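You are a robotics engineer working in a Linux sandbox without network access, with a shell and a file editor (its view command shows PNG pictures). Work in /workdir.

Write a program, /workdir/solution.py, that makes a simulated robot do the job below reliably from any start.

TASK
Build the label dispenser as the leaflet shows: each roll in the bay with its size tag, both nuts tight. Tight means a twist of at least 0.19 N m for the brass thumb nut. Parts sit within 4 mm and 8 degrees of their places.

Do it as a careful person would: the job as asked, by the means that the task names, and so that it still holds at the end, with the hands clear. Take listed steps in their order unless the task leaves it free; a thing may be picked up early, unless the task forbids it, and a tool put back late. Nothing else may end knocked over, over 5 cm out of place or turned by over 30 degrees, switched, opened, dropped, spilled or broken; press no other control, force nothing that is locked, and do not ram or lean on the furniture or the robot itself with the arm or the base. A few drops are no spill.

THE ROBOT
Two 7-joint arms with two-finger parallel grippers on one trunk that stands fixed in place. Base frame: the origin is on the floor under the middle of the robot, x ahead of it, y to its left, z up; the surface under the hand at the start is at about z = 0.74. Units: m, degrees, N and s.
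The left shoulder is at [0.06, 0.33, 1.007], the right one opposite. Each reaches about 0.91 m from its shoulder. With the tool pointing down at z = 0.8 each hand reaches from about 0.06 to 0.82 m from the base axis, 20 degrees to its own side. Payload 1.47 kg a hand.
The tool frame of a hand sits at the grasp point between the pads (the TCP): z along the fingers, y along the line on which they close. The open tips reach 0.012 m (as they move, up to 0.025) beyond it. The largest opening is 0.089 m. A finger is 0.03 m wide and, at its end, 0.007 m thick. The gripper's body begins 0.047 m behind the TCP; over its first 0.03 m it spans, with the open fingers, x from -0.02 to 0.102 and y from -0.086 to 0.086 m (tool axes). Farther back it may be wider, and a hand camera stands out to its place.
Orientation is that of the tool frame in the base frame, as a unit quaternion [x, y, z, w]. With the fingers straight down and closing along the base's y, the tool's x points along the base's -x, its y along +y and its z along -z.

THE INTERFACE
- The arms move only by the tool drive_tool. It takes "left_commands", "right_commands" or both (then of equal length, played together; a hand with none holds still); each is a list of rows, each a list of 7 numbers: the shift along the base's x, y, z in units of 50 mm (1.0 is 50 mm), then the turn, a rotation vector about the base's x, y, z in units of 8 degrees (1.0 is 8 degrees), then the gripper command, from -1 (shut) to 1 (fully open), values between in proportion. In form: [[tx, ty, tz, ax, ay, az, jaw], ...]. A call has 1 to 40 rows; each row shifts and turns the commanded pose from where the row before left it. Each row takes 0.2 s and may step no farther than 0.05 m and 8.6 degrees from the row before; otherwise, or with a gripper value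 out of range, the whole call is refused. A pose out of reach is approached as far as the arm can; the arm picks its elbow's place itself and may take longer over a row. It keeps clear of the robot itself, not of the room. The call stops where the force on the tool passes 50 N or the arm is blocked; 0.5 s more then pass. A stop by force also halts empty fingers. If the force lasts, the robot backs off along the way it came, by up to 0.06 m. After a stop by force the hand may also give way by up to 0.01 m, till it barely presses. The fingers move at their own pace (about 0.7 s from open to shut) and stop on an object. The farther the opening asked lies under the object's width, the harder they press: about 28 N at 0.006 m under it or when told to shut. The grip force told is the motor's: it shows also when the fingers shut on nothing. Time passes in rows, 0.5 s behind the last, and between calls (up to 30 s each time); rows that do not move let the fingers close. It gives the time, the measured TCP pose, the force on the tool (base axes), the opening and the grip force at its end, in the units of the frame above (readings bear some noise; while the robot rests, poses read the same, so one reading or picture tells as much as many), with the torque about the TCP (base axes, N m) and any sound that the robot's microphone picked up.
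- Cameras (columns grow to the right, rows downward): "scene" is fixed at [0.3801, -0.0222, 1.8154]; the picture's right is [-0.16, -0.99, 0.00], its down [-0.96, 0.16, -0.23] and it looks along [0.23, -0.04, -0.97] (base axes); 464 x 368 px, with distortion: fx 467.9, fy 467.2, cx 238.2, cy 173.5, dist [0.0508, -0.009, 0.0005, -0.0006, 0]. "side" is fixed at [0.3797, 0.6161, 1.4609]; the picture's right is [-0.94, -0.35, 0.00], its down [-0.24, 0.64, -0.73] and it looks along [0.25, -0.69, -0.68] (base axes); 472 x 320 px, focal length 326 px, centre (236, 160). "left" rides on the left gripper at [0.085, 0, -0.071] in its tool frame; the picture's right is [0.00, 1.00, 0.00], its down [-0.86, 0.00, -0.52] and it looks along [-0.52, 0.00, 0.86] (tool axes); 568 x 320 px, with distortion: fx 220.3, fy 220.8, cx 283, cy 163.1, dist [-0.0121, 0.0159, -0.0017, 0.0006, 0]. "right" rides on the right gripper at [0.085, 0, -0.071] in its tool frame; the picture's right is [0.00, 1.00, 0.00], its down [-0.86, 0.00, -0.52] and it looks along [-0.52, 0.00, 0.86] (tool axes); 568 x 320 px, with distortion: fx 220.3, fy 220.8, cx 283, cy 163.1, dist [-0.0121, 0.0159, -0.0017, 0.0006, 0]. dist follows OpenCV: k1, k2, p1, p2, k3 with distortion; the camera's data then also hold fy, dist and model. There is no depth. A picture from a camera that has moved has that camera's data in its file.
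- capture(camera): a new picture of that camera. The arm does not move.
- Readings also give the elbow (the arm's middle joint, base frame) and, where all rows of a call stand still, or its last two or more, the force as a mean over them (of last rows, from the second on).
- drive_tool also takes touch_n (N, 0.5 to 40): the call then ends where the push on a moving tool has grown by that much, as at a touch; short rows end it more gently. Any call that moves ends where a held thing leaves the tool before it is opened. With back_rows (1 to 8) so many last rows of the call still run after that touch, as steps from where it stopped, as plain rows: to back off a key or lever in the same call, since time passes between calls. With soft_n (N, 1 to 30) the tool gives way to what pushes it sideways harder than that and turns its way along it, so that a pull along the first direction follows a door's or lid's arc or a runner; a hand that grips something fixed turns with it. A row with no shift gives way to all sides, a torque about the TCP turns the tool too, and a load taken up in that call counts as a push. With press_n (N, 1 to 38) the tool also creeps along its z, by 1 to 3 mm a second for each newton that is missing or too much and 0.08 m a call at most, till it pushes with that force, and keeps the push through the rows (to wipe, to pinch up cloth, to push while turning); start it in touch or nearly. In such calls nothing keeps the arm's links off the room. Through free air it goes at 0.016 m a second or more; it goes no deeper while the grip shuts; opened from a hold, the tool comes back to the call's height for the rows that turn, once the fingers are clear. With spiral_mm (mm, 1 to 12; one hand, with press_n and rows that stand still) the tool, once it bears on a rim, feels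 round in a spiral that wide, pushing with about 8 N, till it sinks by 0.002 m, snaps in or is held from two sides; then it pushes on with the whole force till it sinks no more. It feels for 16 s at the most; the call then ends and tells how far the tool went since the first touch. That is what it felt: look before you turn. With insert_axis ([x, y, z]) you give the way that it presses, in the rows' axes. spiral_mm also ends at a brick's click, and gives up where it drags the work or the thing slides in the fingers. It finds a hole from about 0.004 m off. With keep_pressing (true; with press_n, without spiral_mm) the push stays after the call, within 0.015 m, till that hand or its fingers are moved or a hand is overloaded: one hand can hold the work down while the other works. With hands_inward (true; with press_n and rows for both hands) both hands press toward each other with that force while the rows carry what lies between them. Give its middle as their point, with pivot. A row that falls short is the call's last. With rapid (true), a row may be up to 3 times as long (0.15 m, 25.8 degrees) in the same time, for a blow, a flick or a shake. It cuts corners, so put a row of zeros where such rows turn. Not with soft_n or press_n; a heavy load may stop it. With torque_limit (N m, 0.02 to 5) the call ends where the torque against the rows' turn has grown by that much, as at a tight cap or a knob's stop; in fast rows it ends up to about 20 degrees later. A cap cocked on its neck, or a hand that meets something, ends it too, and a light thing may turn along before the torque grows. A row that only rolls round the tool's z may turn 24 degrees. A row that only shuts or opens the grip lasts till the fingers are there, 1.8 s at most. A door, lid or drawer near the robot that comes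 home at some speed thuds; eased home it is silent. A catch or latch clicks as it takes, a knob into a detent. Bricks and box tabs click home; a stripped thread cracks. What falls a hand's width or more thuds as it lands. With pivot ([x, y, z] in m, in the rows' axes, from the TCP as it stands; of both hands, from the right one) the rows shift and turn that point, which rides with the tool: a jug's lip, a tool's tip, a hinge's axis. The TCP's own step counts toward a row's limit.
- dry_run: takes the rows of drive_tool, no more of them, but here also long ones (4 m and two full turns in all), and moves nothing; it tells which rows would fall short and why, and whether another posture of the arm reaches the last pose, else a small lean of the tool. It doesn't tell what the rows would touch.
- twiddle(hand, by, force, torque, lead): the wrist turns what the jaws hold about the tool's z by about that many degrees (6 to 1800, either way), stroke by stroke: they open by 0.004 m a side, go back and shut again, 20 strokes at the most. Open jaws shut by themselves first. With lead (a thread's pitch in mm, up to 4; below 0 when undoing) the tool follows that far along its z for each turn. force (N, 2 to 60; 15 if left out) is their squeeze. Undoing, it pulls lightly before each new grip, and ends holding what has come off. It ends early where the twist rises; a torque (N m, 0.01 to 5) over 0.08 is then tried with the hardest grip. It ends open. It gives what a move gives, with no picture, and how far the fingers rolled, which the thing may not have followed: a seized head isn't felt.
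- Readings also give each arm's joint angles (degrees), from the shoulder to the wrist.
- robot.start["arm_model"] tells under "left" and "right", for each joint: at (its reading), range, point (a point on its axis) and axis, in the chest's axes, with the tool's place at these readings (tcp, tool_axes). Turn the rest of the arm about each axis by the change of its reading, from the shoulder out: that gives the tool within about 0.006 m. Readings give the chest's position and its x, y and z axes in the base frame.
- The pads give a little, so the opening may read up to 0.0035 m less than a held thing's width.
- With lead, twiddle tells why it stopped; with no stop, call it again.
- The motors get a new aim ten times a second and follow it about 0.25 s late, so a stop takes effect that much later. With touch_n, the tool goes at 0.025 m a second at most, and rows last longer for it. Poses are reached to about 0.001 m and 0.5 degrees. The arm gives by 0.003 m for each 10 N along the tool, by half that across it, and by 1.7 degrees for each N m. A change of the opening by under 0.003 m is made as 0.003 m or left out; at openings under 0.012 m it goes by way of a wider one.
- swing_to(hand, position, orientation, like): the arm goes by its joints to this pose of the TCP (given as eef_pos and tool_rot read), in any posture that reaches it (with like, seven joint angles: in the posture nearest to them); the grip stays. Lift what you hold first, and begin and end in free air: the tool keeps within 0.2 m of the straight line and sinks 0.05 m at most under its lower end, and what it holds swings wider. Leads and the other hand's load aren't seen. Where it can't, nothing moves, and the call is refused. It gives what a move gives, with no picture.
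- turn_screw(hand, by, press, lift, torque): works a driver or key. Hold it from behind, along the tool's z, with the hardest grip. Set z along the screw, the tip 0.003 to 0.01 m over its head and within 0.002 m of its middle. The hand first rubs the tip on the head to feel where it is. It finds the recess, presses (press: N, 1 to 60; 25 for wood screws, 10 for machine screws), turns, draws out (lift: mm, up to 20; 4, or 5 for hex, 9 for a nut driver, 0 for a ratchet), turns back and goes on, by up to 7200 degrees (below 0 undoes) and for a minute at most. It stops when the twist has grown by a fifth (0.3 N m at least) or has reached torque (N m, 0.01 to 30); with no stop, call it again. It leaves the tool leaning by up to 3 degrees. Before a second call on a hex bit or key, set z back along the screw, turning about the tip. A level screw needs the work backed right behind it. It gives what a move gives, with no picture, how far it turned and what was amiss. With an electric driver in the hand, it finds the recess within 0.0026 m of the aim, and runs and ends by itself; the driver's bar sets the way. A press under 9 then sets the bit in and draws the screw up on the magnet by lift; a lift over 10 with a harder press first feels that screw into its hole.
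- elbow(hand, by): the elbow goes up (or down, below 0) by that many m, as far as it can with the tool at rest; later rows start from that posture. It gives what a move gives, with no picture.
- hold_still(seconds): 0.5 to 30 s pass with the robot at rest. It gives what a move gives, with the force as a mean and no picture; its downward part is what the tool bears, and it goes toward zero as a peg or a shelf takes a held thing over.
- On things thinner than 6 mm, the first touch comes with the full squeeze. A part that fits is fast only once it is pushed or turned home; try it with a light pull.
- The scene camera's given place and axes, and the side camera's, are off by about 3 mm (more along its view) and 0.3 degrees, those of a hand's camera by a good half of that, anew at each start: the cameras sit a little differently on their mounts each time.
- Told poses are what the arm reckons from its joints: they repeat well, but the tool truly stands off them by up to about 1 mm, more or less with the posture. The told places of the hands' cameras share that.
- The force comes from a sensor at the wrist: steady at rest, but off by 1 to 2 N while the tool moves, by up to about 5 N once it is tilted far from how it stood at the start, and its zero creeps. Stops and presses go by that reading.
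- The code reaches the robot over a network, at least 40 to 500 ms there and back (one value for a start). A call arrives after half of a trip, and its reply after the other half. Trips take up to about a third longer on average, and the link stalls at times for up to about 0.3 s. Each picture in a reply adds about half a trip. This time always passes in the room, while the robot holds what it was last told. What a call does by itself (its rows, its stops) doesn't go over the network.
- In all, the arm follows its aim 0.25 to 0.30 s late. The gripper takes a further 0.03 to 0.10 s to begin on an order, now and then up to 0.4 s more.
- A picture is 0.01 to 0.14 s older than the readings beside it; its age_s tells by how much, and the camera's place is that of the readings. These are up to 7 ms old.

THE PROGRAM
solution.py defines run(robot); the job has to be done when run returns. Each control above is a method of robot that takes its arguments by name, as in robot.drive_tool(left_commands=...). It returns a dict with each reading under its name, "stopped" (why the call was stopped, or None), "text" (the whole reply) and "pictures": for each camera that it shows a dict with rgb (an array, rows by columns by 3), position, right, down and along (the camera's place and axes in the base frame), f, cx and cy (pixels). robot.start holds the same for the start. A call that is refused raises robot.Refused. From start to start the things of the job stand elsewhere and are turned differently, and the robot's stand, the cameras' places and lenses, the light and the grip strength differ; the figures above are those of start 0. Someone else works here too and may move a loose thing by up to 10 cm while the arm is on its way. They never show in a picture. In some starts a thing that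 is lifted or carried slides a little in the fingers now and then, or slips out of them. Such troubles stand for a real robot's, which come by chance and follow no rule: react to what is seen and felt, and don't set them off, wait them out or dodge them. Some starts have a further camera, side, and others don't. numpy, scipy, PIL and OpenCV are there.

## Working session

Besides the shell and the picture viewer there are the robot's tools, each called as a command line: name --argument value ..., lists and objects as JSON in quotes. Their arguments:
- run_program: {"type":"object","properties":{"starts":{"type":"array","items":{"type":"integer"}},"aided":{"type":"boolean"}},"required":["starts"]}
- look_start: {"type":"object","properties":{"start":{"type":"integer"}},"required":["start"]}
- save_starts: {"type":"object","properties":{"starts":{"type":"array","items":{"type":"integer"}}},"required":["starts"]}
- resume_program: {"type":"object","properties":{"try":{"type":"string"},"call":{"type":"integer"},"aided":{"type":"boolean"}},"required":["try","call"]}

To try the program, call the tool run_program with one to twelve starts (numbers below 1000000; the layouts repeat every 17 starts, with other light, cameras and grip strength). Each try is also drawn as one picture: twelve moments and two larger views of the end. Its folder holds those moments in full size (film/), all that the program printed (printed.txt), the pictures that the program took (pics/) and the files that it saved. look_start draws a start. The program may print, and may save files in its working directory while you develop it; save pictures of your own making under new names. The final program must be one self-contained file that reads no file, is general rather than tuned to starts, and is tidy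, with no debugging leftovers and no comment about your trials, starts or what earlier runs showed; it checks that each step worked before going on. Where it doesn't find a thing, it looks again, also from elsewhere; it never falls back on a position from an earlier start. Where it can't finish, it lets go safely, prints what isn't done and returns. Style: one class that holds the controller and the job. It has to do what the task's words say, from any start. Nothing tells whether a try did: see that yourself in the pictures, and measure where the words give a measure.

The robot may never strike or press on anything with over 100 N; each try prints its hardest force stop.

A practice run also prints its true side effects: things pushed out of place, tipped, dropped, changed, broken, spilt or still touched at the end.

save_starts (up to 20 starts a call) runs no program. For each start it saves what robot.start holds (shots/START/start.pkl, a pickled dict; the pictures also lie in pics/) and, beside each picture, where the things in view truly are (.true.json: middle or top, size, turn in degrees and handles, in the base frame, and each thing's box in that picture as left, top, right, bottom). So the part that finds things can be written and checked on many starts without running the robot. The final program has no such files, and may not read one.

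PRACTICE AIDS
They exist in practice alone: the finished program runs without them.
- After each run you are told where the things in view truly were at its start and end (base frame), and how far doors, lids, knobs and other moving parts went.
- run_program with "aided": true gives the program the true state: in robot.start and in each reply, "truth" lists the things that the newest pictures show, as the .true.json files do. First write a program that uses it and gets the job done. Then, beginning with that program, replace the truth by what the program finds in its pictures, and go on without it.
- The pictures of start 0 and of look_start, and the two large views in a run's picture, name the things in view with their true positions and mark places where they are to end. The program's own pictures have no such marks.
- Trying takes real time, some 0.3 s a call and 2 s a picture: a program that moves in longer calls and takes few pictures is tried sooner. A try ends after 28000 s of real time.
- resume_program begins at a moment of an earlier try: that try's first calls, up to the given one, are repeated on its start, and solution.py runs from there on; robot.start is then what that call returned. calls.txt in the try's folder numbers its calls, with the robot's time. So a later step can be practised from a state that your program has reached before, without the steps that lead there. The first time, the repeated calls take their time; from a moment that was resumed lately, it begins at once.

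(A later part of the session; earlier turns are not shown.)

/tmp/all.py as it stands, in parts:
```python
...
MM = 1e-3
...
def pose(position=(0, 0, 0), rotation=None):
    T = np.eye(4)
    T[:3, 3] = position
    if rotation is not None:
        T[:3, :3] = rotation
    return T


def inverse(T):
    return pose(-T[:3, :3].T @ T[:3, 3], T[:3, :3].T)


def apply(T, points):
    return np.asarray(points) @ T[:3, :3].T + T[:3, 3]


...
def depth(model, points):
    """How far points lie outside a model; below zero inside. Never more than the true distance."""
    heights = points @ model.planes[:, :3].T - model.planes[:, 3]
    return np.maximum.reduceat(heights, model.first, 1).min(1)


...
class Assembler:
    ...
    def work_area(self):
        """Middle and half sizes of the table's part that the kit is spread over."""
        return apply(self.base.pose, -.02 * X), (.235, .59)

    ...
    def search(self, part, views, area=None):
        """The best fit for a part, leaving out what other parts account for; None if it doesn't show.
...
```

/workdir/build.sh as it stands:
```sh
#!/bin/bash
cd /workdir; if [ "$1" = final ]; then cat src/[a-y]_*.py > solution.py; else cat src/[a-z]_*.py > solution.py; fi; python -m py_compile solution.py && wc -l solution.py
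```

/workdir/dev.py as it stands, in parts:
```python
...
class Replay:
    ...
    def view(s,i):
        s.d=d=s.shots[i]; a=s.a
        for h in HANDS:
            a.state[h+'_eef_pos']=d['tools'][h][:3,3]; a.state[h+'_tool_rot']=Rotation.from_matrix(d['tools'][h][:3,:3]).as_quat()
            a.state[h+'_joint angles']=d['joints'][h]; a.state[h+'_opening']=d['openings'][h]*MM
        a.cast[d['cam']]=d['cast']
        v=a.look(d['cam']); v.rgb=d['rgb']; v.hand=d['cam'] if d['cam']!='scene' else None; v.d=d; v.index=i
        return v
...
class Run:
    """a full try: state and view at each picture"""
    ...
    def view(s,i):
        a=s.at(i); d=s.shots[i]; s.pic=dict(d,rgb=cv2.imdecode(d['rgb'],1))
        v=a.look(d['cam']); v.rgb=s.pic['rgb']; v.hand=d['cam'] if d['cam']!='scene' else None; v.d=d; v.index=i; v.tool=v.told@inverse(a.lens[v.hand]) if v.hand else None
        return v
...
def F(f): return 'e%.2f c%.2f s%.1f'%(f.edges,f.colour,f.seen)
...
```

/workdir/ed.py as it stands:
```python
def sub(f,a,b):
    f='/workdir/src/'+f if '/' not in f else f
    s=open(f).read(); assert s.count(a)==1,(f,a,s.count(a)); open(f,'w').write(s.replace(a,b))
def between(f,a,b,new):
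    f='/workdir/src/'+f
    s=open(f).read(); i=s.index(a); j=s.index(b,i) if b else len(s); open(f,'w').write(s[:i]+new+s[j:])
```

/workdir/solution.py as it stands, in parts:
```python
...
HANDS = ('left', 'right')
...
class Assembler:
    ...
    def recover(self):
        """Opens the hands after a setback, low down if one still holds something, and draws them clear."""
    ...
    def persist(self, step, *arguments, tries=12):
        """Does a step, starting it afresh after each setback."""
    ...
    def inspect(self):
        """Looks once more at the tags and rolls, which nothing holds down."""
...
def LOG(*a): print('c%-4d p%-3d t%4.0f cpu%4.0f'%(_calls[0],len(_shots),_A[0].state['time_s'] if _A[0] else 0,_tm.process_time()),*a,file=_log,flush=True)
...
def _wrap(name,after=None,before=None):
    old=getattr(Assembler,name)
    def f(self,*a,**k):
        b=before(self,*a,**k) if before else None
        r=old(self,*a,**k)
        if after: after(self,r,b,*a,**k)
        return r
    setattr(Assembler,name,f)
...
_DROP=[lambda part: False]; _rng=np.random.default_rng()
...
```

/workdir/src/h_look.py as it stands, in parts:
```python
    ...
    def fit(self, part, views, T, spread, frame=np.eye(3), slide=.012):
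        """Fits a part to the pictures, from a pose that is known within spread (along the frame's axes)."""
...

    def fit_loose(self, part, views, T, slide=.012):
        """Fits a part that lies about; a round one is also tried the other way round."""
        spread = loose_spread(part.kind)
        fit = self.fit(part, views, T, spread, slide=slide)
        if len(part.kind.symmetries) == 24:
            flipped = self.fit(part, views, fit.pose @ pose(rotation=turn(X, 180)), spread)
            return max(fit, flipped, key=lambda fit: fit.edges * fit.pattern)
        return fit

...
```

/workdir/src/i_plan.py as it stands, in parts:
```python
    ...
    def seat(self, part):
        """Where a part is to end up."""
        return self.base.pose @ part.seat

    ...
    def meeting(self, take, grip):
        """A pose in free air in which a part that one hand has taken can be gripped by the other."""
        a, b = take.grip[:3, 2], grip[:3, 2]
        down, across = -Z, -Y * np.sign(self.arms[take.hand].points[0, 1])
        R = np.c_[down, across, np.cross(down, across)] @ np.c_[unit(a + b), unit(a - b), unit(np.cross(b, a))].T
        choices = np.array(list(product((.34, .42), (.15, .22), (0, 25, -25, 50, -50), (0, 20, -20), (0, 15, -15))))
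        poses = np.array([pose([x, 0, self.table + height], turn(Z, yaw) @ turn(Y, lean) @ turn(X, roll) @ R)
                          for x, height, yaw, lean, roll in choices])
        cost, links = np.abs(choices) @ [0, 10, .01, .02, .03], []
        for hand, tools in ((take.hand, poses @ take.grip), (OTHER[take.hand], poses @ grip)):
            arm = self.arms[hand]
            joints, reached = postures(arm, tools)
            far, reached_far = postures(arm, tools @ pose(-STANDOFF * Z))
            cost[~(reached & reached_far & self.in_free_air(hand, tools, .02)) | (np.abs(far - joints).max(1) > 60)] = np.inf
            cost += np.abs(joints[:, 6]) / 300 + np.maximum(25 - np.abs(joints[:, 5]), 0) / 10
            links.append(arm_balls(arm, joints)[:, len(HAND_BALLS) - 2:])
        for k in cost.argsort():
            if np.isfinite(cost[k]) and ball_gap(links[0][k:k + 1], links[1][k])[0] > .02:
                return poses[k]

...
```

```bash
cd /workdir && export OMP_NUM_THREADS=1 OPENBLAS_NUM_THREADS=1; sed -n 220,260p src/g_motion.py; cat src/z_dev.py | head -120
```

```text
        If the arms would come close, the other one goes aside first, or a yielding one backs away from it."""
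        other = OTHER[hand]
        for spare in (0, .02, .04, .08):
            way = self.route(hand, target, spare)
            if way and way.crowded:
                if yielding:
                    away = unit((self.tool(hand) - self.tool(other))[:3, 3] * [1, 1, 0])
                    self.glide(hand, shifted(self.tool(hand), .08 * away + .04 * Z))
                elif not self.held[other]:
                    self.park(other, yielding=True)
                way = self.route(hand, target, spare)
            if not way or way.crowded:
                break
            if way.up is not None:
                self.glide(hand, way.up)
            if self.swing(hand, way.over, way.joints):
                if way.down and down:
                    self.glide(hand, target)
                return
        self.failed.append(target)
        raise Setback('there is no free way for the %s hand' % hand)

    def parking(self, hand):
        """The pose in which a hand waits, out of the way."""
        side = np.sign(self.arms[hand].points[0, 1])
        return pose([.36, .54 * side, self.table + .25], downward(120 * side))

    def park(self, hand, yielding=False):
        if np.linalg.norm(gap(self.tool(hand), self.parking(hand))[:3]) > .01:
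            self.travel(hand, self.parking(hand), yielding=yielding)


# ---- dev only
import pickle as _pk, time as _tm, traceback as _tb, copy as _cp
_RESUME=None; _shots=[]; _log=open('log.txt','w'); _calls=[0]; _A=[None]; _snaps=[]
np.set_printoptions(suppress=True,precision=1,linewidth=200)
def LOG(*a): print('c%-4d p%-3d t%4.0f cpu%4.0f'%(_calls[0],len(_shots),_A[0].state['time_s'] if _A[0] else 0,_tm.process_time()),*a,file=_log,flush=True)
def _g(A,B):
    e=gap(A,B); return '%s mm %s deg'%(e[:3]*1000,e[3:]/DEG)
def _f(f): return 'e%.2f c%.2f s%.1f'%(f.edges,f.colour,f.seen)
class _Robot:
    def __init__(s,r): s.r=r; s.start=r.start; s.Refused=r.Refused
    def __getattr__(s,n):
        def f(**k):
            _calls[0]+=1
            try: x=getattr(s.r,n)(**k)
            except s.r.Refused as e: LOG('   REFUSED',n,e,k.get('position'),k.get('like'),'from',k.get('hand') and _A[0].joints(k['hand'])); raise
            if 'truth' in x: _last['truth']=x['truth']
            if x.get('stopped') and 'changed by as' not in x['stopped'] or n=='twiddle':
                h=k.get('hand') or ('left' if 'left_commands' in k else 'right')
                LOG('     stop',n,h,str(x['stopped'])[:70],'z%.1f'%(x[h+'_eef_pos'][2]*1000-740),'F',np.array(x[h+'_wrist_force']),'T',x[h+'_torque'],'w%.1f'%(x[h+'_opening']*1000))
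                if n=='twiddle': LOG('        ',[l for l in x['text'].split('\n') if 'roll' in l or 'turn' in l][:2],x[h+'_joint angles'])
            return x
        return f
_mv=make_view
def make_view(picture,cast=(0,0)):
    v=_mv(picture,cast); v.picture=picture; return v
def _wrap(name,after=None,before=None):
    old=getattr(Assembler,name)
    def f(self,*a,**k):
        b=before(self,*a,**k) if before else None
        r=old(self,*a,**k)
        if after: after(self,r,b,*a,**k)
        return r
    setattr(Assembler,name,f)
def _snap(self):
    return dict(base=self.base.pose,table=self.table,mount=dict(self.mount),drift=dict(self.drift),cast=dict(self.cast),lens=self.lens,jaw=dict(self.jaw),parts=[(p.pose,p.hold,p.done) for p in self.parts],held={h:p and [q is p for q in self.parts].index(True) for h,p in self.held.items()},call=_calls[0],misreadings={h:v[-15:] for h,v in self.misreadings.items()})
def _look(self,v,b,camera):
    v.index=len(_shots); pic=dict(v.picture); del v.picture; pic['rgb']=cv2.imencode('.png',np.asarray(pic['rgb'],np.uint8))[1]
    _shots.append(dict(pic,truth=_last.get('truth'),cam=camera,cast=self.cast[camera],snap=_snap(self),tools={h:self.tool(h) for h in HANDS},joints={h:self.joints(h) for h in HANDS},openings={h:self.opening(h) for h in HANDS}))
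_wrap('look',_look)
_wrap('calibrate',lambda s,r,b,*a: LOG('base',s.base.pose[:3,3]*1000,'%.2f'%(gap(np.eye(4),s.base.pose)[5]/DEG),[(s.drift[h]*1000,_g(np.eye(4),s.mount[h])) for h in HANDS]))
_wrap('search',lambda s,r,b,p,v,*a,**k: (not r or len(a)) and LOG('  search',p.kind.name,len(v),r and _f(r),r and r.pose[:3,3]*1000,r and r.pose[2,:3]*10))
_wrap('follow_base',lambda s,r,b: LOG('  base',_g(b,s.base.pose),_f(_last['fit'])),lambda s: s.base.pose)
_wrap('survey',lambda s,r,b: LOG('survey done',len(s.lying())))
def _place(s,p):
    LOG('=====',[q is p for q in s.parts].index(True),p.kind.name); _snaps.append(dict(_snap(s),wood=s.wood.copy(),bare=s.bare.copy()))
_wrap('place',None,_place)
_wrap('fit_closely',lambda s,r,b,p,v: LOG('  locate',p.kind.name,_f(r),r.pose[:3,3]*1000,'axis',r.pose[:3,2]*10,'moved %.1f'%(outline_gap(p.kind,r.pose,p.pose)*1000)))
def _show(m):
    if not m: return 'NONE'
    t,l=m.take,m.leave
    s='%s %s %.1f w%d o%d back%d tilt %d/%d at %s'%(m.part.kind.name,t.hand,m.cost,t.width,t.opening,t.back*1000,angle((t.pose@t.grip)[:3,2],-Z),angle((l.pose@l.grip)[:3,2],-Z),((t.grip[:3,3]+t.grip[:3,2]*fingertip(t.width)*MM)*1000).round())
    if m.meeting: s+=' PASS w%d at %s %s'%(l.width,((l.grip[:3,3]+l.grip[:3,2]*fingertip(l.width)*MM)*1000).round(),(m.meeting[0][:3,3]*1000).round())
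    if m.aside: s+=' ASIDE %s'%(l.pose[:3,3]*1000).round()
    return s
_wrap('next_move',lambda s,m,b,p: LOG('  plan',_show(m)))
_wrap('plan_drag',lambda s,r,b,p: LOG('  drag',r[0],r[1][:3,3]*1000,r[2]*1000,r[3]*1000))
_wrap('pass_over',lambda s,r,b,m: LOG('  passed'))
_last={}; _fits=[]
_j=judge
def judge(*a):
    _last['fit']=_j(*a); _fits[:]=_fits[-20:]+[_last['fit']]; return _last['fit']
_wrap('sight',lambda s,r,b,p,t,v: LOG('  sight',_f(_last['fit']),_g(b,t.pose)),lambda s,p,t,v: t.pose)
_wrap('clasp',lambda s,r,b,p,t,**k: LOG('  clasped w%.1f'%s.opening(t.hand),'off %.1f'%((inverse(t.pose@t.grip)@s.tool(t.hand))[2,3]*1000),k,_g(b,s.tool(t.hand)),s.state[t.hand+'_wrist_force'],s.state[t.hand+'_torque']),lambda s,p,t,**k: s.tool(t.hand))
_wrap('weight',lambda s,r,b,h: LOG('  weight %.1f'%r))
_wrap('watch',lambda s,r,b,h: len(r)<2 and LOG('  NO WATCHER'))
_wrap('measure_hold',lambda s,r,b,h,c: LOG('  hold %.1f'%(r*1000),_f(max(_fits[-14:],key=lambda f:-np.linalg.norm(gap(f.pose,s.held[h].pose)*[1,1,1,.02,.02,.02]))),_g(b,s.held[h].pose)),lambda s,h,c: s.held[h].pose)
_wrap('feel',lambda s,r,b,h,*a: r>.001 and LOG('   short %.1f'%(r*1000),'F',np.array(s.state[h+'_wrist_force'])))
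_wrap('feel_round',lambda s,r,b,h,T: LOG('   ROUND short %.1f'%(r*1000),_g(T,s.tool(h)),'t%.0f'%(s.state['time_s']-b),[l for l in s.state['text'].split('\n') if 'spiral' in l or 'sank' in l or 'touch' in l][:1]),lambda s,h,T: s.state['time_s'])
_wrap('sits',lambda s,r,b,p,v,T: LOG('  sits',r,_f(_last['fit']),_g(nearest_twin(p.kind,T,p.pose),p.pose)))
_wrap('recover',None,lambda s: LOG('  SETBACK',_tb.format_exc().strip().split('\n')[-1],'|',_f(_last['fit']) if _last else ''))
_DROP=[lambda part: False]; _rng=np.random.default_rng()
_swing=Assembler.swing
def swing(self,hand,target,joints):
    p=self.held[hand]
    if p and _DROP[0](p):
        j0=self.joints(hand); f=_rng.uniform(.1,.85); j=[j0+(joints-j0)*k for k in (f,min(f+.25,1))]; T=forward(self.arms[hand],np.array(j))[0]
        _swing(self,hand,T[0],j[0]); self.drive(hand,T[1],opening=min(p.width+16,89),wait=0,step=.03); self.drive(hand,wait=3)
        LOG('  INJECTED DROP',p.kind.name,'f%.2f'%f,p.pose[:3,3]*1000); raise Setback('injected drop')
    return _swing(self,hand,target,joints)
Assembler.swing=swing
def run(robot):
    r=_Robot(robot); t0=_tm.time()
    if _RESUME:
        import base64,zlib
        r.start,n=_pk.loads(zlib.decompress(base64.b64decode(_RESUME)))
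    a=_A[0]=Assembler(r)
    if _RESUME:
        a.base.pose,a.table,a.mount,a.drift,a.cast,a.jaw,a.wood,a.bare=(n[k] for k in 'base table mount drift cast jaw wood bare'.split())
        if a.wood.shape[0]>225: a.wood,a.bare=(np.ascontiguousarray(w[25:250,20:395]) for w in (a.wood,a.bare))
        a.misreadings=n.get('misreadings',a.misreadings)
        for p,x in zip(a.parts,n['parts']): p.pose,p.hold,p.done=x; p.seen=p.pose; p.width=p.kind.width
        a.held={h:None if k is None else a.parts[k] for h,k in n['held'].items()}
        a.map_table([]); a.survey=lambda: None; _calls[0]=n['call']
        a.note(r.hold_still(seconds=.5))
    try:
        try: _dev(a)
        except Exception: LOG(_tb.format_exc()); print('CRASH')
    finally:
        LOG('end wall %.0f'%(_tm.time()-t0))
        _pk.dump({k:v for k,v in r.start.items()},open('start.pkl','wb')); _pk.dump(_shots,open('shots.pkl','wb')); _pk.dump(_snaps+[dict(_snap(a),wood=a.wood,bare=a.bare)],open('snaps.pkl','wb'))
def _dev(a): a.work()
```

```bash
cd /workdir && export OMP_NUM_THREADS=1 OPENBLAS_NUM_THREADS=1; cat > t88.py <<'E'
from dev import *
R=Run('034_start213')
def meas(a,kind,T):
    P=apply(T,kind.model.skin); d=depth(a.base.kind.model,apply(inverse(a.base.pose),P))
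    return 'low %.1f deep %.1f share1 %.2f'%((P[:,2].min()-a.table)*1000,d.min()*1000,(d<-1*MM).mean())
for lo,hi in ((44,46),(44,49),(49,51),(53,65),(65,67),(68,70),(84,86),(86,89),(89,91),(91,93),(98,100),(98,103),(103,105),(103,108),(108,110),(110,122),(122,124),(127,129),(135,137),(147,149),(158,160),(163,165),(165,167),(167,169),(167,172),(176,188),(193,195),(195,207),(207,209),(229,231),(236,238)):
    V=[R.view(i) for i in range(lo,hi)]; a=R.a; p=a.parts[13]
    area=(p.pose[:3,3],(.17,.17)) if hi-lo<10 and p.pose is not None else (a.work_area()[0],(.3,.65))
    f=a.search(p,V,area)
    print(lo,hi,*((F(f),f.pose[:3,3]*1000,meas(a,p.kind,f.pose)) if f else ()),flush=True)
E
python t88.py
```

```text
44 46 e0.66 c0.71 s0.6 [ 612.33 -186.2   814.28] low 54.6 deep 33.6 share1 0.00
44 49
49 51 e0.64 c0.58 s0.8 [739.75 -27.64 818.06] low 58.3 deep 37.3 share1 0.00
53 65 e0.88 c0.95 s3.7 [504.06 290.71 749.79] low 7.9 deep 221.2 share1 0.00
65 67 e0.86 c0.97 s1.5 [504.23 290.86 749.67] low 7.5 deep 221.4 share1 0.00
68 70 e0.91 c0.98 s1.5 [414.13 104.97 741.54] low -0.5 deep 124.7 share1 0.00
84 86
86 89
89 91 e0.65 c0.87 s0.8 [519.97 -56.39 814.71] low 59.1 deep 43.6 share1 0.00
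91 93 e0.61 c0.54 s0.8 [569.58 -84.08 765.43] low 10.5 deep -0.4 share1 0.00
98 100 e0.57 c0.64 s0.6 [ 655.45 -212.79  765.71] low 11.7 deep 3.7 share1 0.00
98 103 e0.70 c0.41 s0.7 [ 654.99 -190.49  764.79] low 16.2 deep 4.9 share1 0.00
103 105 e0.84 c0.85 s0.7 [604.34 -58.42 800.62] low 44.0 deep 26.6 share1 0.00
103 108 e0.55 c0.69 s1.8 [566.96 -66.88 754.41] low 2.2 deep -3.7 share1 0.16
108 110 e0.64 c0.35 s0.8 [560.35 -69.3  758.71] low 1.8 deep -2.5 share1 0.06
110 122
122 124 e0.82 c0.55 s0.5 [556.01 -66.55 746.74] low -7.9 deep -2.1 share1 0.06
127 129 e0.89 c0.54 s0.6 [560.8  -65.14 744.29] low -10.5 deep -4.0 share1 0.18
135 137 e0.67 c0.89 s0.5 [ 524.89 -114.19  821.34] low 60.8 deep 45.3 share1 0.00
147 149 e0.69 c0.33 s0.9 [558.7  -60.01 762.33] low 6.3 deep -0.7 share1 0.00
158 160 e0.60 c0.89 s0.5 [ 421.95 -180.74  763.54] low 8.4 deep 121.9 share1 0.00
163 165 e0.56 c0.59 s1.2 [ 555.37 -140.79  752.66] low 6.7 deep -1.3 share1 0.02
165 167 e0.53 c0.45 s0.7 [ 572.93 -179.01  757.69] low -2.4 deep -4.0 share1 0.13
167 169 e0.52 c0.84 s0.5 [ 566.79 -169.03  750.51] low -7.8 deep -4.0 share1 0.22
167 172 e0.50 c0.59 s2.3 [563.35 -65.49 759.08] low 1.3 deep -4.0 share1 0.15
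176 188
193 195 e0.53 c0.69 s1.3 [ 543.12 -129.62  763.71] low 11.9 deep 3.9 share1 0.00
195 207 e0.50 c0.56 s2.1 [571.74 -67.67 754.15] low 7.7 deep -1.0 share1 0.01
207 209 e0.76 c0.89 s0.5 [576.08 -64.76 749.41] low 0.7 deep -4.0 share1 0.36
229 231 e0.57 c0.51 s1.1 [568.38 -67.62 754.95] low 6.7 deep -1.3 share1 0.04
236 238 e0.81 c0.67 s0.7 [569.89 -66.54 747.33] low -5.7 deep -4.0 share1 0.24
```

```bash
cd /workdir && export OMP_NUM_THREADS=1 OPENBLAS_NUM_THREADS=1; python - <<'E'
from ed import *
sub('h_look.py','''        fit = self.fit(part, views, T, spread, slide=slide)
        if len(part.kind.symmetries) == 24:''','''        fit = self.fit(part, views, T, spread, slide=slide)
        if part.kind.lettered and self.buried(part.kind, fit.pose):  # the base's own slots can pass for a tag
            fit.edges = fit.quality = 0
        if len(part.kind.symmetries) == 24:''')
sub('h_look.py','''    def fit_loose(self, part''','''    def buried(self, kind, T):
        """Whether a pose would put a part well into the table or the base."""
        points = apply(T, kind.model.skin)
        return (points[:, 2].min() < self.table - 5 * MM or
                depth(self.base.kind.model, apply(inverse(self.base.pose), points)).min() < -3.5 * MM)

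    def fit_loose(self, part''')
sub('i_plan.py','product((.34, .42), (.15','product((.34, .42, .5), (.15')
sub('i_plan.py','''        cost, links = np.abs(choices) @ [0, 10, .01, .02, .03], []
''','''        over_tray = self.base.pose[0, 3] - .15  # what falls there stays on the table
        cost, links = np.abs(choices - [over_tray, 0, 0, 0, 0]) @ [10, 10, .01, .02, .03], []
''')
E
cat > x_tags.py <<'E'

class _GiveUp(Exception): pass
_t0=[0]; _cur=[None]; _CAP=900
def _limit(s,*a,**k):
    if s.state['time_s']-_t0[0]>_CAP and _cur[0] is not None: raise _GiveUp()
_wrap('locate',None,_limit)
def _dev(a):
    a.persist(a.survey,tries=3)
    for k in (11,12,13,14):
        part=a.parts[k]; todo=[True]
        def drop(p):
            r=todo[0] and p is part; todo[0]=todo[0] and not r; return r
        _DROP[0]=drop; _t0[0]=a.state['time_s']; _cur[0]=part
        try:
            a.persist(a.place,part); part.pose[2,3]=a.seat(part)[2,3]
            LOG('RESULT ok',k,part.kind.name,'%.0f s'%(a.state['time_s']-_t0[0]))
        except (Setback,_GiveUp) as e:
            LOG('RESULT FAIL',k,part.kind.name,repr(e)); a.recover()
        except Exception:
            LOG('RESULT CRASH',k,part.kind.name,_tb.format_exc()); a.recover()
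        part.done=True; _cur[0]=None
    a.inspect(); LOG('done',[p.done for p in a.parts[11:15]])
    for h in HANDS: a.persist(a.park,h,tries=2)
E
./build.sh && cat x_tags.py >> solution.py && python -m py_compile solution.py
```

```text
2371 solution.py
```

run_program --starts '[2,12,9,4]'

```text
start 2: the program ran to its end; ended at 2340 s after 941 calls; force stops 1, the hardest at 50 N; side effects: none; picture: runs/035_start2/film.png
truly, at the start (base frame, m): dispenser base middle [0.65, -0.05, 0.762], turned -90.0 degrees; notched cheek middle [0.535, -0.25, 0.775], turned -90.0 degrees; notched cheek middle [0.535, -0.295, 0.775], turned -90.0 degrees; roll divider middle [0.685, -0.25, 0.775], turned -90.0 degrees; roll divider middle [0.685, -0.295, 0.775], turned -90.0 degrees; roll divider middle [0.685, -0.34, 0.775], turned -90.0 degrees; bed roller middle [0.61, -0.395, 0.764], turned 0.0 degrees; bed roller middle [0.61, -0.445, 0.764], turned 0.0 degrees; small size roll middle [0.62, 0.3, 0.78], turned -90.0 degrees; small size tag middle [0.535, 0.213, 0.764], turned -90.0 degrees; medium size roll middle [0.725, 0.19, 0.786], turned -90.0 degrees; medium size tag middle [0.535, 0.341, 0.764], turned -90.0 degrees; large size roll middle [0.62, 0.19, 0.784], turned -90.0 degrees; large size tag middle [0.535, 0.149, 0.764], turned -90.0 degrees; extra large size roll middle [0.725, 0.3, 0.782], turned -90.0 degrees; extra large size tag middle [0.535, 0.277, 0.764], turned -90.0 degrees
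truly, at the end (base frame, m): dispenser base middle [0.65, -0.05, 0.762], turned -90.0 degrees; notched cheek middle [0.535, -0.25, 0.775], turned -90.0 degrees; notched cheek middle [0.535, -0.295, 0.775], turned -90.0 degrees; roll divider middle [0.685, -0.25, 0.775], turned -90.0 degrees; roll divider middle [0.685, -0.295, 0.775], turned -90.0 degrees; roll divider middle [0.685, -0.34, 0.775], turned -90.0 degrees; bed roller middle [0.61, -0.395, 0.764], turned 0.0 degrees; bed roller middle [0.61, -0.445, 0.764], turned 0.0 degrees; small size roll middle [0.62, 0.3, 0.78], turned -90.0 degrees; small size tag middle [0.564, 0.051, 0.764], turned -90.0 degrees; medium size roll middle [0.725, 0.19, 0.786], turned -90.0 degrees; medium size tag middle [0.564, -0.016, 0.764], turned -90.0 degrees; large size roll middle [0.62, 0.19, 0.784], turned -90.0 degrees; large size tag middle [0.664, -0.08, 0.749], turned 75.0 degrees; extra large size roll middle [0.725, 0.3, 0.782], turned -90.0 degrees; extra large size tag middle [0.682, 0.033, 0.749], turned 5.0 degrees
Setback: injected drop.
Setback: the fingers miss the XL tag.
Setback: the fingers miss the XL tag.
Setback: the fingers miss the XL tag.
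Setback: the fingers miss the XL tag.
Setback: the fingers miss the XL tag.
Setback: the fingers miss the XL tag.
Setback: injected drop.
Setback: the fingers miss the L tag.
Setback: the fingers miss the L tag.
Setback: the fingers miss the L tag.
Setback: the fingers miss the L tag.
Setback: the fingers miss the L tag.
Setback: the fingers miss the L tag.
Setback: the fingers miss the L tag.
Setback: injected drop.
Setback: injected drop.

start 12: the program ran to its end; ended at 811 s after 410 calls; force stops 0; side effects: none; picture: runs/035_start12/film.png
truly, at the start (base frame, m): dispenser base middle [0.65, 0.0, 0.762], turned -90.0 degrees; notched cheek middle [0.535, -0.2, 0.775], turned -90.0 degrees; notched cheek middle [0.535, -0.245, 0.775], turned -90.0 degrees; roll divider middle [0.685, -0.2, 0.775], turned -90.0 degrees; roll divider middle [0.685, -0.245, 0.775], turned -90.0 degrees; roll divider middle [0.685, -0.29, 0.775], turned -90.0 degrees; bed roller middle [0.61, -0.345, 0.764], turned 0.0 degrees; bed roller middle [0.61, -0.395, 0.764], turned 0.0 degrees; small size roll middle [0.62, 0.35, 0.78], turned -90.0 degrees; small size tag middle [0.535, 0.263, 0.764], turned -90.0 degrees; medium size roll middle [0.725, 0.24, 0.786], turned -90.0 degrees; medium size tag middle [0.535, 0.391, 0.764], turned -90.0 degrees; large size roll middle [0.454, 0.271, 0.784], turned 161.0 degrees; large size tag middle [0.535, 0.199, 0.764], turned -90.0 degrees; extra large size roll middle [0.725, 0.35, 0.782], turned -90.0 degrees; extra large size tag middle [0.535, 0.327, 0.764], turned -90.0 degrees
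truly, at the end (base frame, m): dispenser base middle [0.65, 0.0, 0.762], turned -90.0 degrees; notched cheek middle [0.535, -0.2, 0.775], turned -90.0 degrees; notched cheek middle [0.535, -0.245, 0.775], turned -90.0 degrees; roll divider middle [0.685, -0.2, 0.775], turned -90.0 degrees; roll divider middle [0.685, -0.245, 0.775], turned -90.0 degrees; roll divider middle [0.685, -0.29, 0.775], turned -90.0 degrees; bed roller middle [0.61, -0.345, 0.764], turned 0.0 degrees; bed roller middle [0.61, -0.395, 0.764], turned 0.0 degrees; small size roll middle [0.62, 0.35, 0.78], turned -90.0 degrees; small size tag middle [0.564, 0.101, 0.764], turned 90.0 degrees; medium size roll middle [0.725, 0.27, 0.786], turned -90.0 degrees; medium size tag middle [0.564, 0.033, 0.764], turned -90.0 degrees; large size roll middle [0.454, 0.271, 0.784], turned 161.0 degrees; large size tag middle [0.564, -0.033, 0.764], turned -90.0 degrees; extra large size roll middle [0.725, 0.35, 0.782], turned -90.0 degrees; extra large size tag middle [0.564, -0.1, 0.764], turned -90.0 degrees
Setback: injected drop.
Setback: injected drop.
Setback: injected drop.
Setback: injected drop.

start 9: the program ran to its end; ended at 1446 s after 772 calls; force stops 1, the hardest at 50 N; side effects: none; picture: runs/035_start9/film.png
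truly, at the start (base frame, m): dispenser base middle [0.65, -0.1, 0.762], turned -90.0 degrees; notched cheek middle [0.535, -0.3, 0.775], turned -90.0 degrees; notched cheek middle [0.535, -0.345, 0.775], turned -90.0 degrees; roll divider middle [0.685, -0.3, 0.775], turned -90.0 degrees; roll divider middle [0.685, -0.345, 0.775], turned -90.0 degrees; roll divider middle [0.685, -0.39, 0.775], turned -90.0 degrees; bed roller middle [0.61, -0.445, 0.764], turned 0.0 degrees; bed roller middle [0.61, -0.495, 0.764], turned 0.0 degrees; small size roll middle [0.62, 0.25, 0.78], turned -90.0 degrees; small size tag middle [0.535, 0.163, 0.764], turned -90.0 degrees; medium size roll middle [0.725, 0.14, 0.786], turned -90.0 degrees; medium size tag middle [0.535, 0.291, 0.764], turned -90.0 degrees; large size roll middle [0.62, 0.14, 0.784], turned -90.0 degrees; large size tag middle [0.535, 0.099, 0.764], turned -90.0 degrees; extra large size roll middle [0.725, 0.25, 0.782], turned -90.0 degrees; extra large size tag middle [0.535, 0.227, 0.764], turned -90.0 degrees
truly, at the end (base frame, m): dispenser base middle [0.65, -0.1, 0.762], turned -90.0 degrees; notched cheek middle [0.535, -0.3, 0.775], turned -90.0 degrees; notched cheek middle [0.535, -0.345, 0.775], turned -90.0 degrees; roll divider middle [0.685, -0.3, 0.775], turned -90.0 degrees; roll divider middle [0.685, -0.345, 0.775], turned -90.0 degrees; roll divider middle [0.685, -0.39, 0.775], turned -90.0 degrees; bed roller middle [0.61, -0.445, 0.764], turned 0.0 degrees; bed roller middle [0.61, -0.495, 0.764], turned 0.0 degrees; small size roll middle [0.62, 0.25, 0.78], turned -90.0 degrees; small size tag middle [0.564, 0.0, 0.764], turned 90.0 degrees; medium size roll middle [0.725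, 0.14, 0.786], turned -90.0 degrees; medium size tag middle [0.564, -0.066, 0.764], turned -90.0 degrees; large size roll middle [0.738, 0.376, 0.776], turned 0.0 degrees; large size tag middle [0.564, -0.134, 0.764], turned 90.0 degrees; extra large size roll middle [0.725, 0.25, 0.782], turned -90.0 degrees; extra large size tag middle [0.564, -0.201, 0.764], turned -90.0 degrees
Setback: injected drop.
Setback: the XL tag has slipped out of the fingers.
Setback: stopped (right hand): the held thing left the tool; the commanded pose is now the measured one.
Setback: the fingers miss the XL tag.
Setback: the fingers miss the XL tag.
Setback: there is no free way for the right hand.
Setback: the fingers miss the XL tag.
Setback: there is no free way for the right hand.
Setback: the fingers touch something on the way to the XL tag.
Setback: injected drop.
Setback: injected drop.
Setback: injected drop.

start 4: the program ran to its end; ended at 831 s after 438 calls; force stops 0; side effects: none; picture: runs/035_start4/film.png
truly, at the start (base frame, m): dispenser base middle [0.6, 0.0, 0.762], turned -90.0 degrees; notched cheek middle [0.463, -0.203, 0.775], turned -90.0 degrees; notched cheek middle [0.463, -0.248, 0.775], turned -90.0 degrees; roll divider middle [0.613, -0.202, 0.775], turned -90.0 degrees; roll divider middle [0.613, -0.247, 0.775], turned -90.0 degrees; roll divider middle [0.613, -0.292, 0.775], turned -90.0 degrees; bed roller middle [0.539, -0.348, 0.764], turned 0.0 degrees; bed roller middle [0.539, -0.398, 0.764], turned 0.0 degrees; small size roll middle [0.57, 0.35, 0.78], turned -90.0 degrees; small size tag middle [0.485, 0.263, 0.764], turned -90.0 degrees; medium size roll middle [0.675, 0.24, 0.786], turned -90.0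 degrees; medium size tag middle [0.485, 0.391, 0.764], turned -90.0 degrees; large size roll middle [0.57, 0.24, 0.784], turned -90.0 degrees; large size tag middle [0.485, 0.199, 0.764], turned -90.0 degrees; extra large size roll middle [0.676, 0.331, 0.782], turned 87.0 degrees; extra large size tag middle [0.485, 0.327, 0.764], turned -90.0 degrees
truly, at the end (base frame, m): dispenser base middle [0.6, 0.0, 0.762], turned -90.0 degrees; notched cheek middle [0.463, -0.203, 0.775], turned -90.0 degrees; notched cheek middle [0.463, -0.248, 0.775], turned -90.0 degrees; roll divider middle [0.613, -0.202, 0.775], turned -90.0 degrees; roll divider middle [0.613, -0.247, 0.775], turned -90.0 degrees; roll divider middle [0.613, -0.292, 0.775], turned -90.0 degrees; bed roller middle [0.539, -0.348, 0.764], turned 0.0 degrees; bed roller middle [0.539, -0.398, 0.764], turned 0.0 degrees; small size roll middle [0.57, 0.35, 0.78], turned -90.0 degrees; small size tag middle [0.514, 0.1, 0.764], turned 91.0 degrees; medium size roll middle [0.675, 0.24, 0.786], turned -90.0 degrees; medium size tag middle [0.514, 0.033, 0.764], turned -90.0 degrees; large size roll middle [0.57, 0.24, 0.784], turned -90.0 degrees; large size tag middle [0.514, -0.034, 0.764], turned -90.0 degrees; extra large size roll middle [0.676, 0.331, 0.782], turned 87.0 degrees; extra large size tag middle [0.514, -0.1, 0.764], turned -90.0 degrees
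Setback: injected drop.
Setback: injected drop.
Setback: there is no free way for the left hand.
Setback: injected drop.
Setback: injected drop.
```

```bash
cd /workdir; grep -h RESULT runs/035*/log.txt | cut -c1-150; grep -E "plan|SETBACK|clasped|DROP|drag|short|stop|RESULT|sight" runs/035_start2/log.txt | cut -c1-190 | head -90
```

```text
c158  p42  t 342 cpu 127 RESULT ok 11 XL tag 266 s
c251  p62  t 525 cpu 168 RESULT ok 12 L tag 183 s
c314  p74  t 638 cpu 176 RESULT ok 13 M tag 113 s
c377  p86  t 751 cpu 184 RESULT ok 14 S tag 113 s
c356  p80  t 988 cpu 287 RESULT FAIL 11 XL tag _GiveUp()
c750  p158 t1946 cpu 481 RESULT FAIL 12 L tag _GiveUp()
c839  p177 t2130 cpu 495 RESULT ok 13 M tag 185 s
c909  p191 t2268 cpu 505 RESULT ok 14 S tag 137 s
c99   p29  t 215 cpu 105 RESULT ok 11 XL tag 140 s
c216  p48  t 430 cpu 128 RESULT ok 12 L tag 215 s
c298  p67  t 582 cpu 143 RESULT ok 13 M tag 152 s
c406  p91  t 764 cpu 159 RESULT ok 14 S tag 182 s
c471  p115 t 943 cpu 298 RESULT ok 11 XL tag 872 s
c594  p139 t1158 cpu 317 RESULT ok 12 L tag 215 s
c663  p153 t1266 cpu 326 RESULT ok 13 M tag 108 s
c748  p170 t1407 cpu 338 RESULT ok 14 S tag 140 s
c46   p19  t 121 cpu  83   plan XL tag left 0.7 w3 o15 back0 tilt 0/0 at [0. 0. 0.]
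c50   p20  t 129 cpu  83   sight e0.90 c0.85 s0.6 [ 0.2 -0.   0.2] mm [ 0.  -0.  -0.3] deg
c56   p20  t 146 cpu  83   clasped w2.8 off -0.1 {'yielding': np.True_} [-0.1  0.   0.3] mm [ 0.  -0.  -0.1] deg [-1.2, 0.1, 0.0] [-0.03, -0.02, -0.01]
c64   p20  t 163 cpu  83   INJECTED DROP XL tag f0.57 [597.5 -74.2 871.6]
c64   p20  t 163 cpu  83   SETBACK <run_path>.Setback: injected drop | e0.90 c0.85 s0.6
c82   p24  t 201 cpu 110   plan XL tag left 6.2 w30 o42 back0 tilt 29/30 at [  0.  -8. -17.] ASIDE [498. 152. 750.]
c87   p25  t 236 cpu 110   sight e0.85 c0.94 s0.6 [-0.1  0.2  0. ] mm [-0. -0. -0.] deg
c92   p25  t 251 cpu 110   SETBACK <run_path>.Setback: the fingers miss the XL tag | e0.85 c0.94 s0.6
c113  p31  t 289 cpu 136   plan XL tag left 8.2 w30 o42 back0 tilt 29/30 at [  0.  -8. -17.] ASIDE [498. 152. 750.]
c118  p32  t 323 cpu 136   sight e0.92 c0.94 s0.7 [-0.1  0.1  0. ] mm [ 0.   0.  -0.1] deg
c125  p32  t 340 cpu 136   SETBACK <run_path>.Setback: the fingers miss the XL tag | e0.92 c0.94 s0.7
c146  p38  t 380 cpu 162   plan XL tag left 10.2 w30 o42 back0 tilt 29/30 at [  0.  -8. -17.] ASIDE [498. 152. 750.]
c146  p38  t 380 cpu 164   drag left [637.6  56.3 776. ] [30.   0.1  0. ] [0. 0. 0.]
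c152  p38  t 423 cpu 165    short 5.1 F [0.  0.1 0.4]
c153  p38  t 423 cpu 165      stop drive_tool left stopped in row 3 (left hand): the force on the tool passed its limit a z35.6 F [-0.2  0.3  0.2] T [-0.05, -0.03, 0.0] w0.0
c168  p42  t 461 cpu 185   plan XL tag right 12.1 w30 o42 back0 tilt 60/59 at [  0. -16.  11.] ASIDE [506. 180. 750.]
c175  p43  t 492 cpu 186   sight e0.87 c0.92 s0.6 [-0.1  0.   0. ] mm [ 0.   0.  -0.1] deg
c180  p43  t 505 cpu 186   SETBACK <run_path>.Setback: the fingers miss the XL tag | e0.87 c0.92 s0.6
c200  p49  t 544 cpu 206   plan XL tag right 14.1 w30 o42 back0 tilt 60/59 at [  0. -16.  11.] ASIDE [506. 180. 750.]
c208  p50  t 579 cpu 206   sight e0.85 c0.94 s0.6 [-0.1  0.1 -0. ] mm [0.  0.  0.1] deg
c213  p50  t 592 cpu 206   SETBACK <run_path>.Setback: the fingers miss the XL tag | e0.85 c0.94 s0.6
c233  p56  t 628 cpu 225   plan XL tag right 16.1 w30 o42 back0 tilt 60/59 at [  0. -16.  11.] ASIDE [506. 180. 750.]
c233  p56  t 628 cpu 228   drag left [637.8  56.  776.1] [ 52.  -29.9  -0. ] [ 0. -0. -0.]
c239  p56  t 665 cpu 228    short 4.9 F [0.8 0.2 0.6]
c253  p60  t 696 cpu 235   plan XL tag left 6.4 w32 o44 back0 tilt 59/0 at [-11.  16.   0.] PASS w30 at [ 0. -8. -2.] [500.   0. 890.]
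c258  p61  t 711 cpu 235   sight e0.96 c0.91 s0.6 [-0.2  0.2  0.1] mm [-0.   0.   0.2] deg
c263  p61  t 727 cpu 235   SETBACK <run_path>.Setback: the fingers miss the XL tag | e0.96 c0.91 s0.6
c285  p67  t 771 cpu 243   plan XL tag left 8.4 w32 o44 back0 tilt 59/0 at [-11.  16.   0.] PASS w30 at [ 0. -8. -2.] [500.   0. 890.]
c290  p68  t 784 cpu 243   sight e0.93 c0.90 s0.7 [-0.2  0.3  0. ] mm [-0.   0.  -0.1] deg
c297  p68  t 803 cpu 243   SETBACK <run_path>.Setback: the fingers miss the XL tag | e0.93 c0.90 s0.7
c319  p74  t 849 cpu 257   plan XL tag left 10.4 w32 o44 back0 tilt 59/0 at [-11.  16.   0.] PASS w30 at [ 0. -8. -2.] [500.   0. 890.]
c319  p74  t 849 cpu 261   drag left [691.3  26.1 776. ] [-4.   6.9  0. ] [-0.  0.  0.]
c325  p74  t 885 cpu 261    short 5.2 F [-0.2  0.   0. ]
c340  p78  t 921 cpu 282   plan XL tag left 8.6 w30 o36 back0 tilt 15/14 at [  0.  -3. -19.] ASIDE [506. 180. 750.]
c340  p78  t 921 cpu 286   drag left [689.6  32.6 776.4] [-8. -0. -0.] [-0. -0. -0.]
c346  p78  t 963 cpu 286    short 4.8 F [0.6 0.2 0.4]
c356  p80  t 988 cpu 287 RESULT FAIL 11 XL tag _GiveUp()
c356  p80  t 988 cpu 287   SETBACK <run_path>._GiveUp | e0.81 c0.96 s1.5
c361  p82  t 996 cpu 288   plan L tag left 0.5 w3 o15 back0 tilt 0/0 at [0. 0. 0.]
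c365  p83  t1004 cpu 288   sight e0.95 c0.93 s0.6 [ 0.3 -0.   0.3] mm [ 0.   0.  -0.7] deg
c369  p83  t1017 cpu 288   clasped w2.8 off -0.3 {'yielding': np.True_} [-0.9  0.1  0.1] mm [0.4 0.1 0. ] deg [-0.3, 0.3, -0.2] [-0.03, 0.03, 0.02]
c375  p83  t1028 cpu 289   INJECTED DROP L tag f0.63 [568.2 -53.8 814.2]
c375  p83  t1028 cpu 289   SETBACK <run_path>.Setback: injected drop | e0.95 c0.93 s0.6
c390  p87  t1056 cpu 297   plan L tag right 4.6 w32 o44 back0 tilt 28/0 at [ 14. -12.   0.] PASS w30 at [ 0. -8. -2.] [500.   0. 890.]
c395  p88  t1072 cpu 298   sight e0.84 c0.98 s0.7 [ 0.  -0.2  0.2] mm [ 0.1 -0.3 -0.1] deg
c402  p88  t1086 cpu 298   SETBACK <run_path>.Setback: the fingers miss the L tag | e0.84 c0.98 s0.7
c425  p94  t1131 cpu 310   plan L tag right 10.5 w32 o44 back0 tilt 46/59 at [-11.  16.   0.] ASIDE [ 594. -332.  750.]
c425  p94  t1131 cpu 313   drag right [ 572.9 -112.3  781.3] [26. 15.  0.] [0. 0. 0.]
c431  p94  t1158 cpu 313    short 7.4 F [-0.1 -0.4  0.7]
c444  p98  t1186 cpu 344   plan L tag left 5.5 w30 o42 back0 tilt 29/29 at [ 0. -8. 17.] ASIDE [502. 176. 750.]
c452  p99  t1233 cpu 345   sight e0.90 c0.97 s0.6 [ 0.  -0.1  0.3] mm [ 0.   0.  -0.2] deg
c459  p99  t1249 cpu 345   SETBACK <run_path>.Setback: the fingers miss the L tag | e0.90 c0.97 s0.6
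c484  p105 t1296 cpu 374   plan L tag right 10.2 w30 o42 back0 tilt 14/0 at [  0.   3. -19.] PASS w3 at [0. 0. 4.] [500.   0. 890.]
c484  p105 t1296 cpu 376   drag right [ 591.4 -106.8  776.2] [13.   7.5  0. ] [0. 0. 0.]
c489  p105 t1338 cpu 376    short 5.3 F [-0.1  0.2 -0.3]
c501  p109 t1364 cpu 383   plan L tag right 8.5 w32 o38 back0 tilt 45/0 at [14. 12.  0.] PASS w30 at [ 0. -8. -2.] [500.   0. 890.]
c506  p110 t1379 cpu 384   sight e0.97 c0.94 s0.7 [ 0.2 -0.1 -0. ] mm [-0. -0. -0.] deg
c513  p110 t1397 cpu 384   SETBACK <run_path>.Setback: the fingers miss the L tag | e0.97 c0.94 s0.7
c535  p116 t1437 cpu 406   plan L tag left 6.8 w30 o42 back0 tilt 29/29 at [ 0.  8. 17.] ASIDE [502. 176. 750.]
c542  p117 t1472 cpu 406   sight e0.87 c0.97 s0.6 [-0.  -0.2  0. ] mm [-0. -0. -0.] deg
c550  p117 t1487 cpu 406      stop drive_tool left stopped in row 1 (left hand): the held thing left the tool; the comman z39.6 F [-0.2  0.4  1.7] T [0.03, -0.06, 0.02] w0.0
c551  p117 t1490 cpu 406   SETBACK <run_path>.Setback: the fingers miss the L tag | e0.87 c0.97 s0.6
c576  p123 t1538 cpu 430   plan L tag right 10.7 w30 o42 back0 tilt 0/0 at [  0.   2. -19.] PASS w3 at [0. 0. 0.] [500.   0. 890.]
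c576  p123 t1538 cpu 432   drag right [ 602.7 -101.3  775.6] [-0.  8.  0.] [-0.  0.  0.]
c583  p123 t1578 cpu 432    short 5.8 F [ 0.3  0.3 -0.2]
c597  p127 t1603 cpu 437   plan L tag left 7.7 w32 o44 back0 tilt 60/0 at [-11.  16.   0.] PASS w30 at [ 0. -8. -2.] [500.   0. 890.]
c597  p127 t1603 cpu 440   drag right [603.7 -95.  776.1] [-0.  8.  0.] [-0.  0.  0.]
c604  p127 t1627 cpu 440    short 5.2 F [0.2 0.3 0.2]
c615  p131 t1648 cpu 446   plan L tag left 6.4 w32 o44 back0 tilt 59/0 at [-11.  16.   0.] PASS w30 at [ 0.  8. -2.] [500.   0. 890.]
c622  p132 t1667 cpu 446   sight e0.97 c0.97 s0.6 [0.3 0.5 0.6] mm [ 0.   0.  -0.2] deg
c627  p132 t1679 cpu 446   SETBACK <run_path>.Setback: the fingers miss the L tag | e0.97 c0.97 s0.6
c650  p138 t1727 cpu 453   plan L tag left 8.4 w32 o44 back0 tilt 59/0 at [-11.  16.   0.] PASS w30 at [ 0.  8. -2.] [500.   0. 890.]
c650  p138 t1727 cpu 456   drag right [604.9 -86.5 776. ] [-0.  8.  0.] [-0.  0.  0.]
c657  p138 t1748 cpu 456    short 5.6 F [ 0.1  0.1 -0.6]
c668  p142 t1769 cpu 461   plan L tag left 8.4 w32 o44 back0 tilt 60/0 at [-11.  16.   0.] PASS w30 at [ 0.  8. -2.] [500.   0. 890.]
c668  p142 t1769 cpu 464   drag right [605.  -83.  775.8] [60.   0.1  0. ] [0. 0. 0.]
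c674  p142 t1788 cpu 464    short 5.3 F [ 0.   0.  -0.1]
c685  p146 t1812 cpu 472   plan L tag right 6.5 w32 o44 back0 tilt 60/0 at [11. 16.  0.] PASS w30 at [ 0.  8. -2.] [500.   0. 890.]
c690  p147 t1826 cpu 472   sight e0.96 c0.94 s0.6 [ 0.5 -0.2 -0.1] mm [ 0.  -0.  -0.1] deg
c695  p147 t1841 cpu 472   SETBACK <run_path>.Setback: the fingers miss the L tag | e0.96 c0.94 s0.6
c720  p153 t1886 cpu 479   plan L tag left 6.7 w32 o44 back0 tilt 45/0 at [-14.  12.   0.] PASS w30 at [ 0. -8. -2.] [500.   0. 890.]
c727  p154 t1904 cpu 479   sight e0.96 c0.97 s0.6 [ 0.4 -0.  -0.1] mm [ 0. -0. -0.] deg
c734  p154 t1916 cpu 479   SETBACK <run_path>.Setback: the fingers miss the L tag | e0.96 c0.97 s0.6
c750  p158 t1946 cpu 481 RESULT FAIL 12 L tag _GiveUp()
c750  p158 t1946 cpu 481   SETBACK <run_path>._GiveUp | e0.65 c0.95 s1.7
c754  p160 t1954 cpu 483   plan M tag left 0.5 w3 o15 back0 tilt 0/0 at [0. 0. 0.]
c758  p161 t1962 cpu 483   sight e0.88 c0.81 s0.6 [ 0.3 -0.   0.1] mm [-0.  -0.  -0.2] deg
c762  p161 t1975 cpu 483   clasped w2.8 off -0.6 {'yielding': np.True_} [0.2 0.  0.2] mm [ 0.  -0.   0.1] deg [0.1, -0.3, -0.6] [0.06, 0.0, 0.02]
c768  p161 t1987 cpu 483   INJECTED DROP M tag f0.58 [579.6  46.2 863.5]
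c768  p161 t1987 cpu 483   SETBACK <run_path>.Setback: injected drop | e0.88 c0.81 s0.6
```

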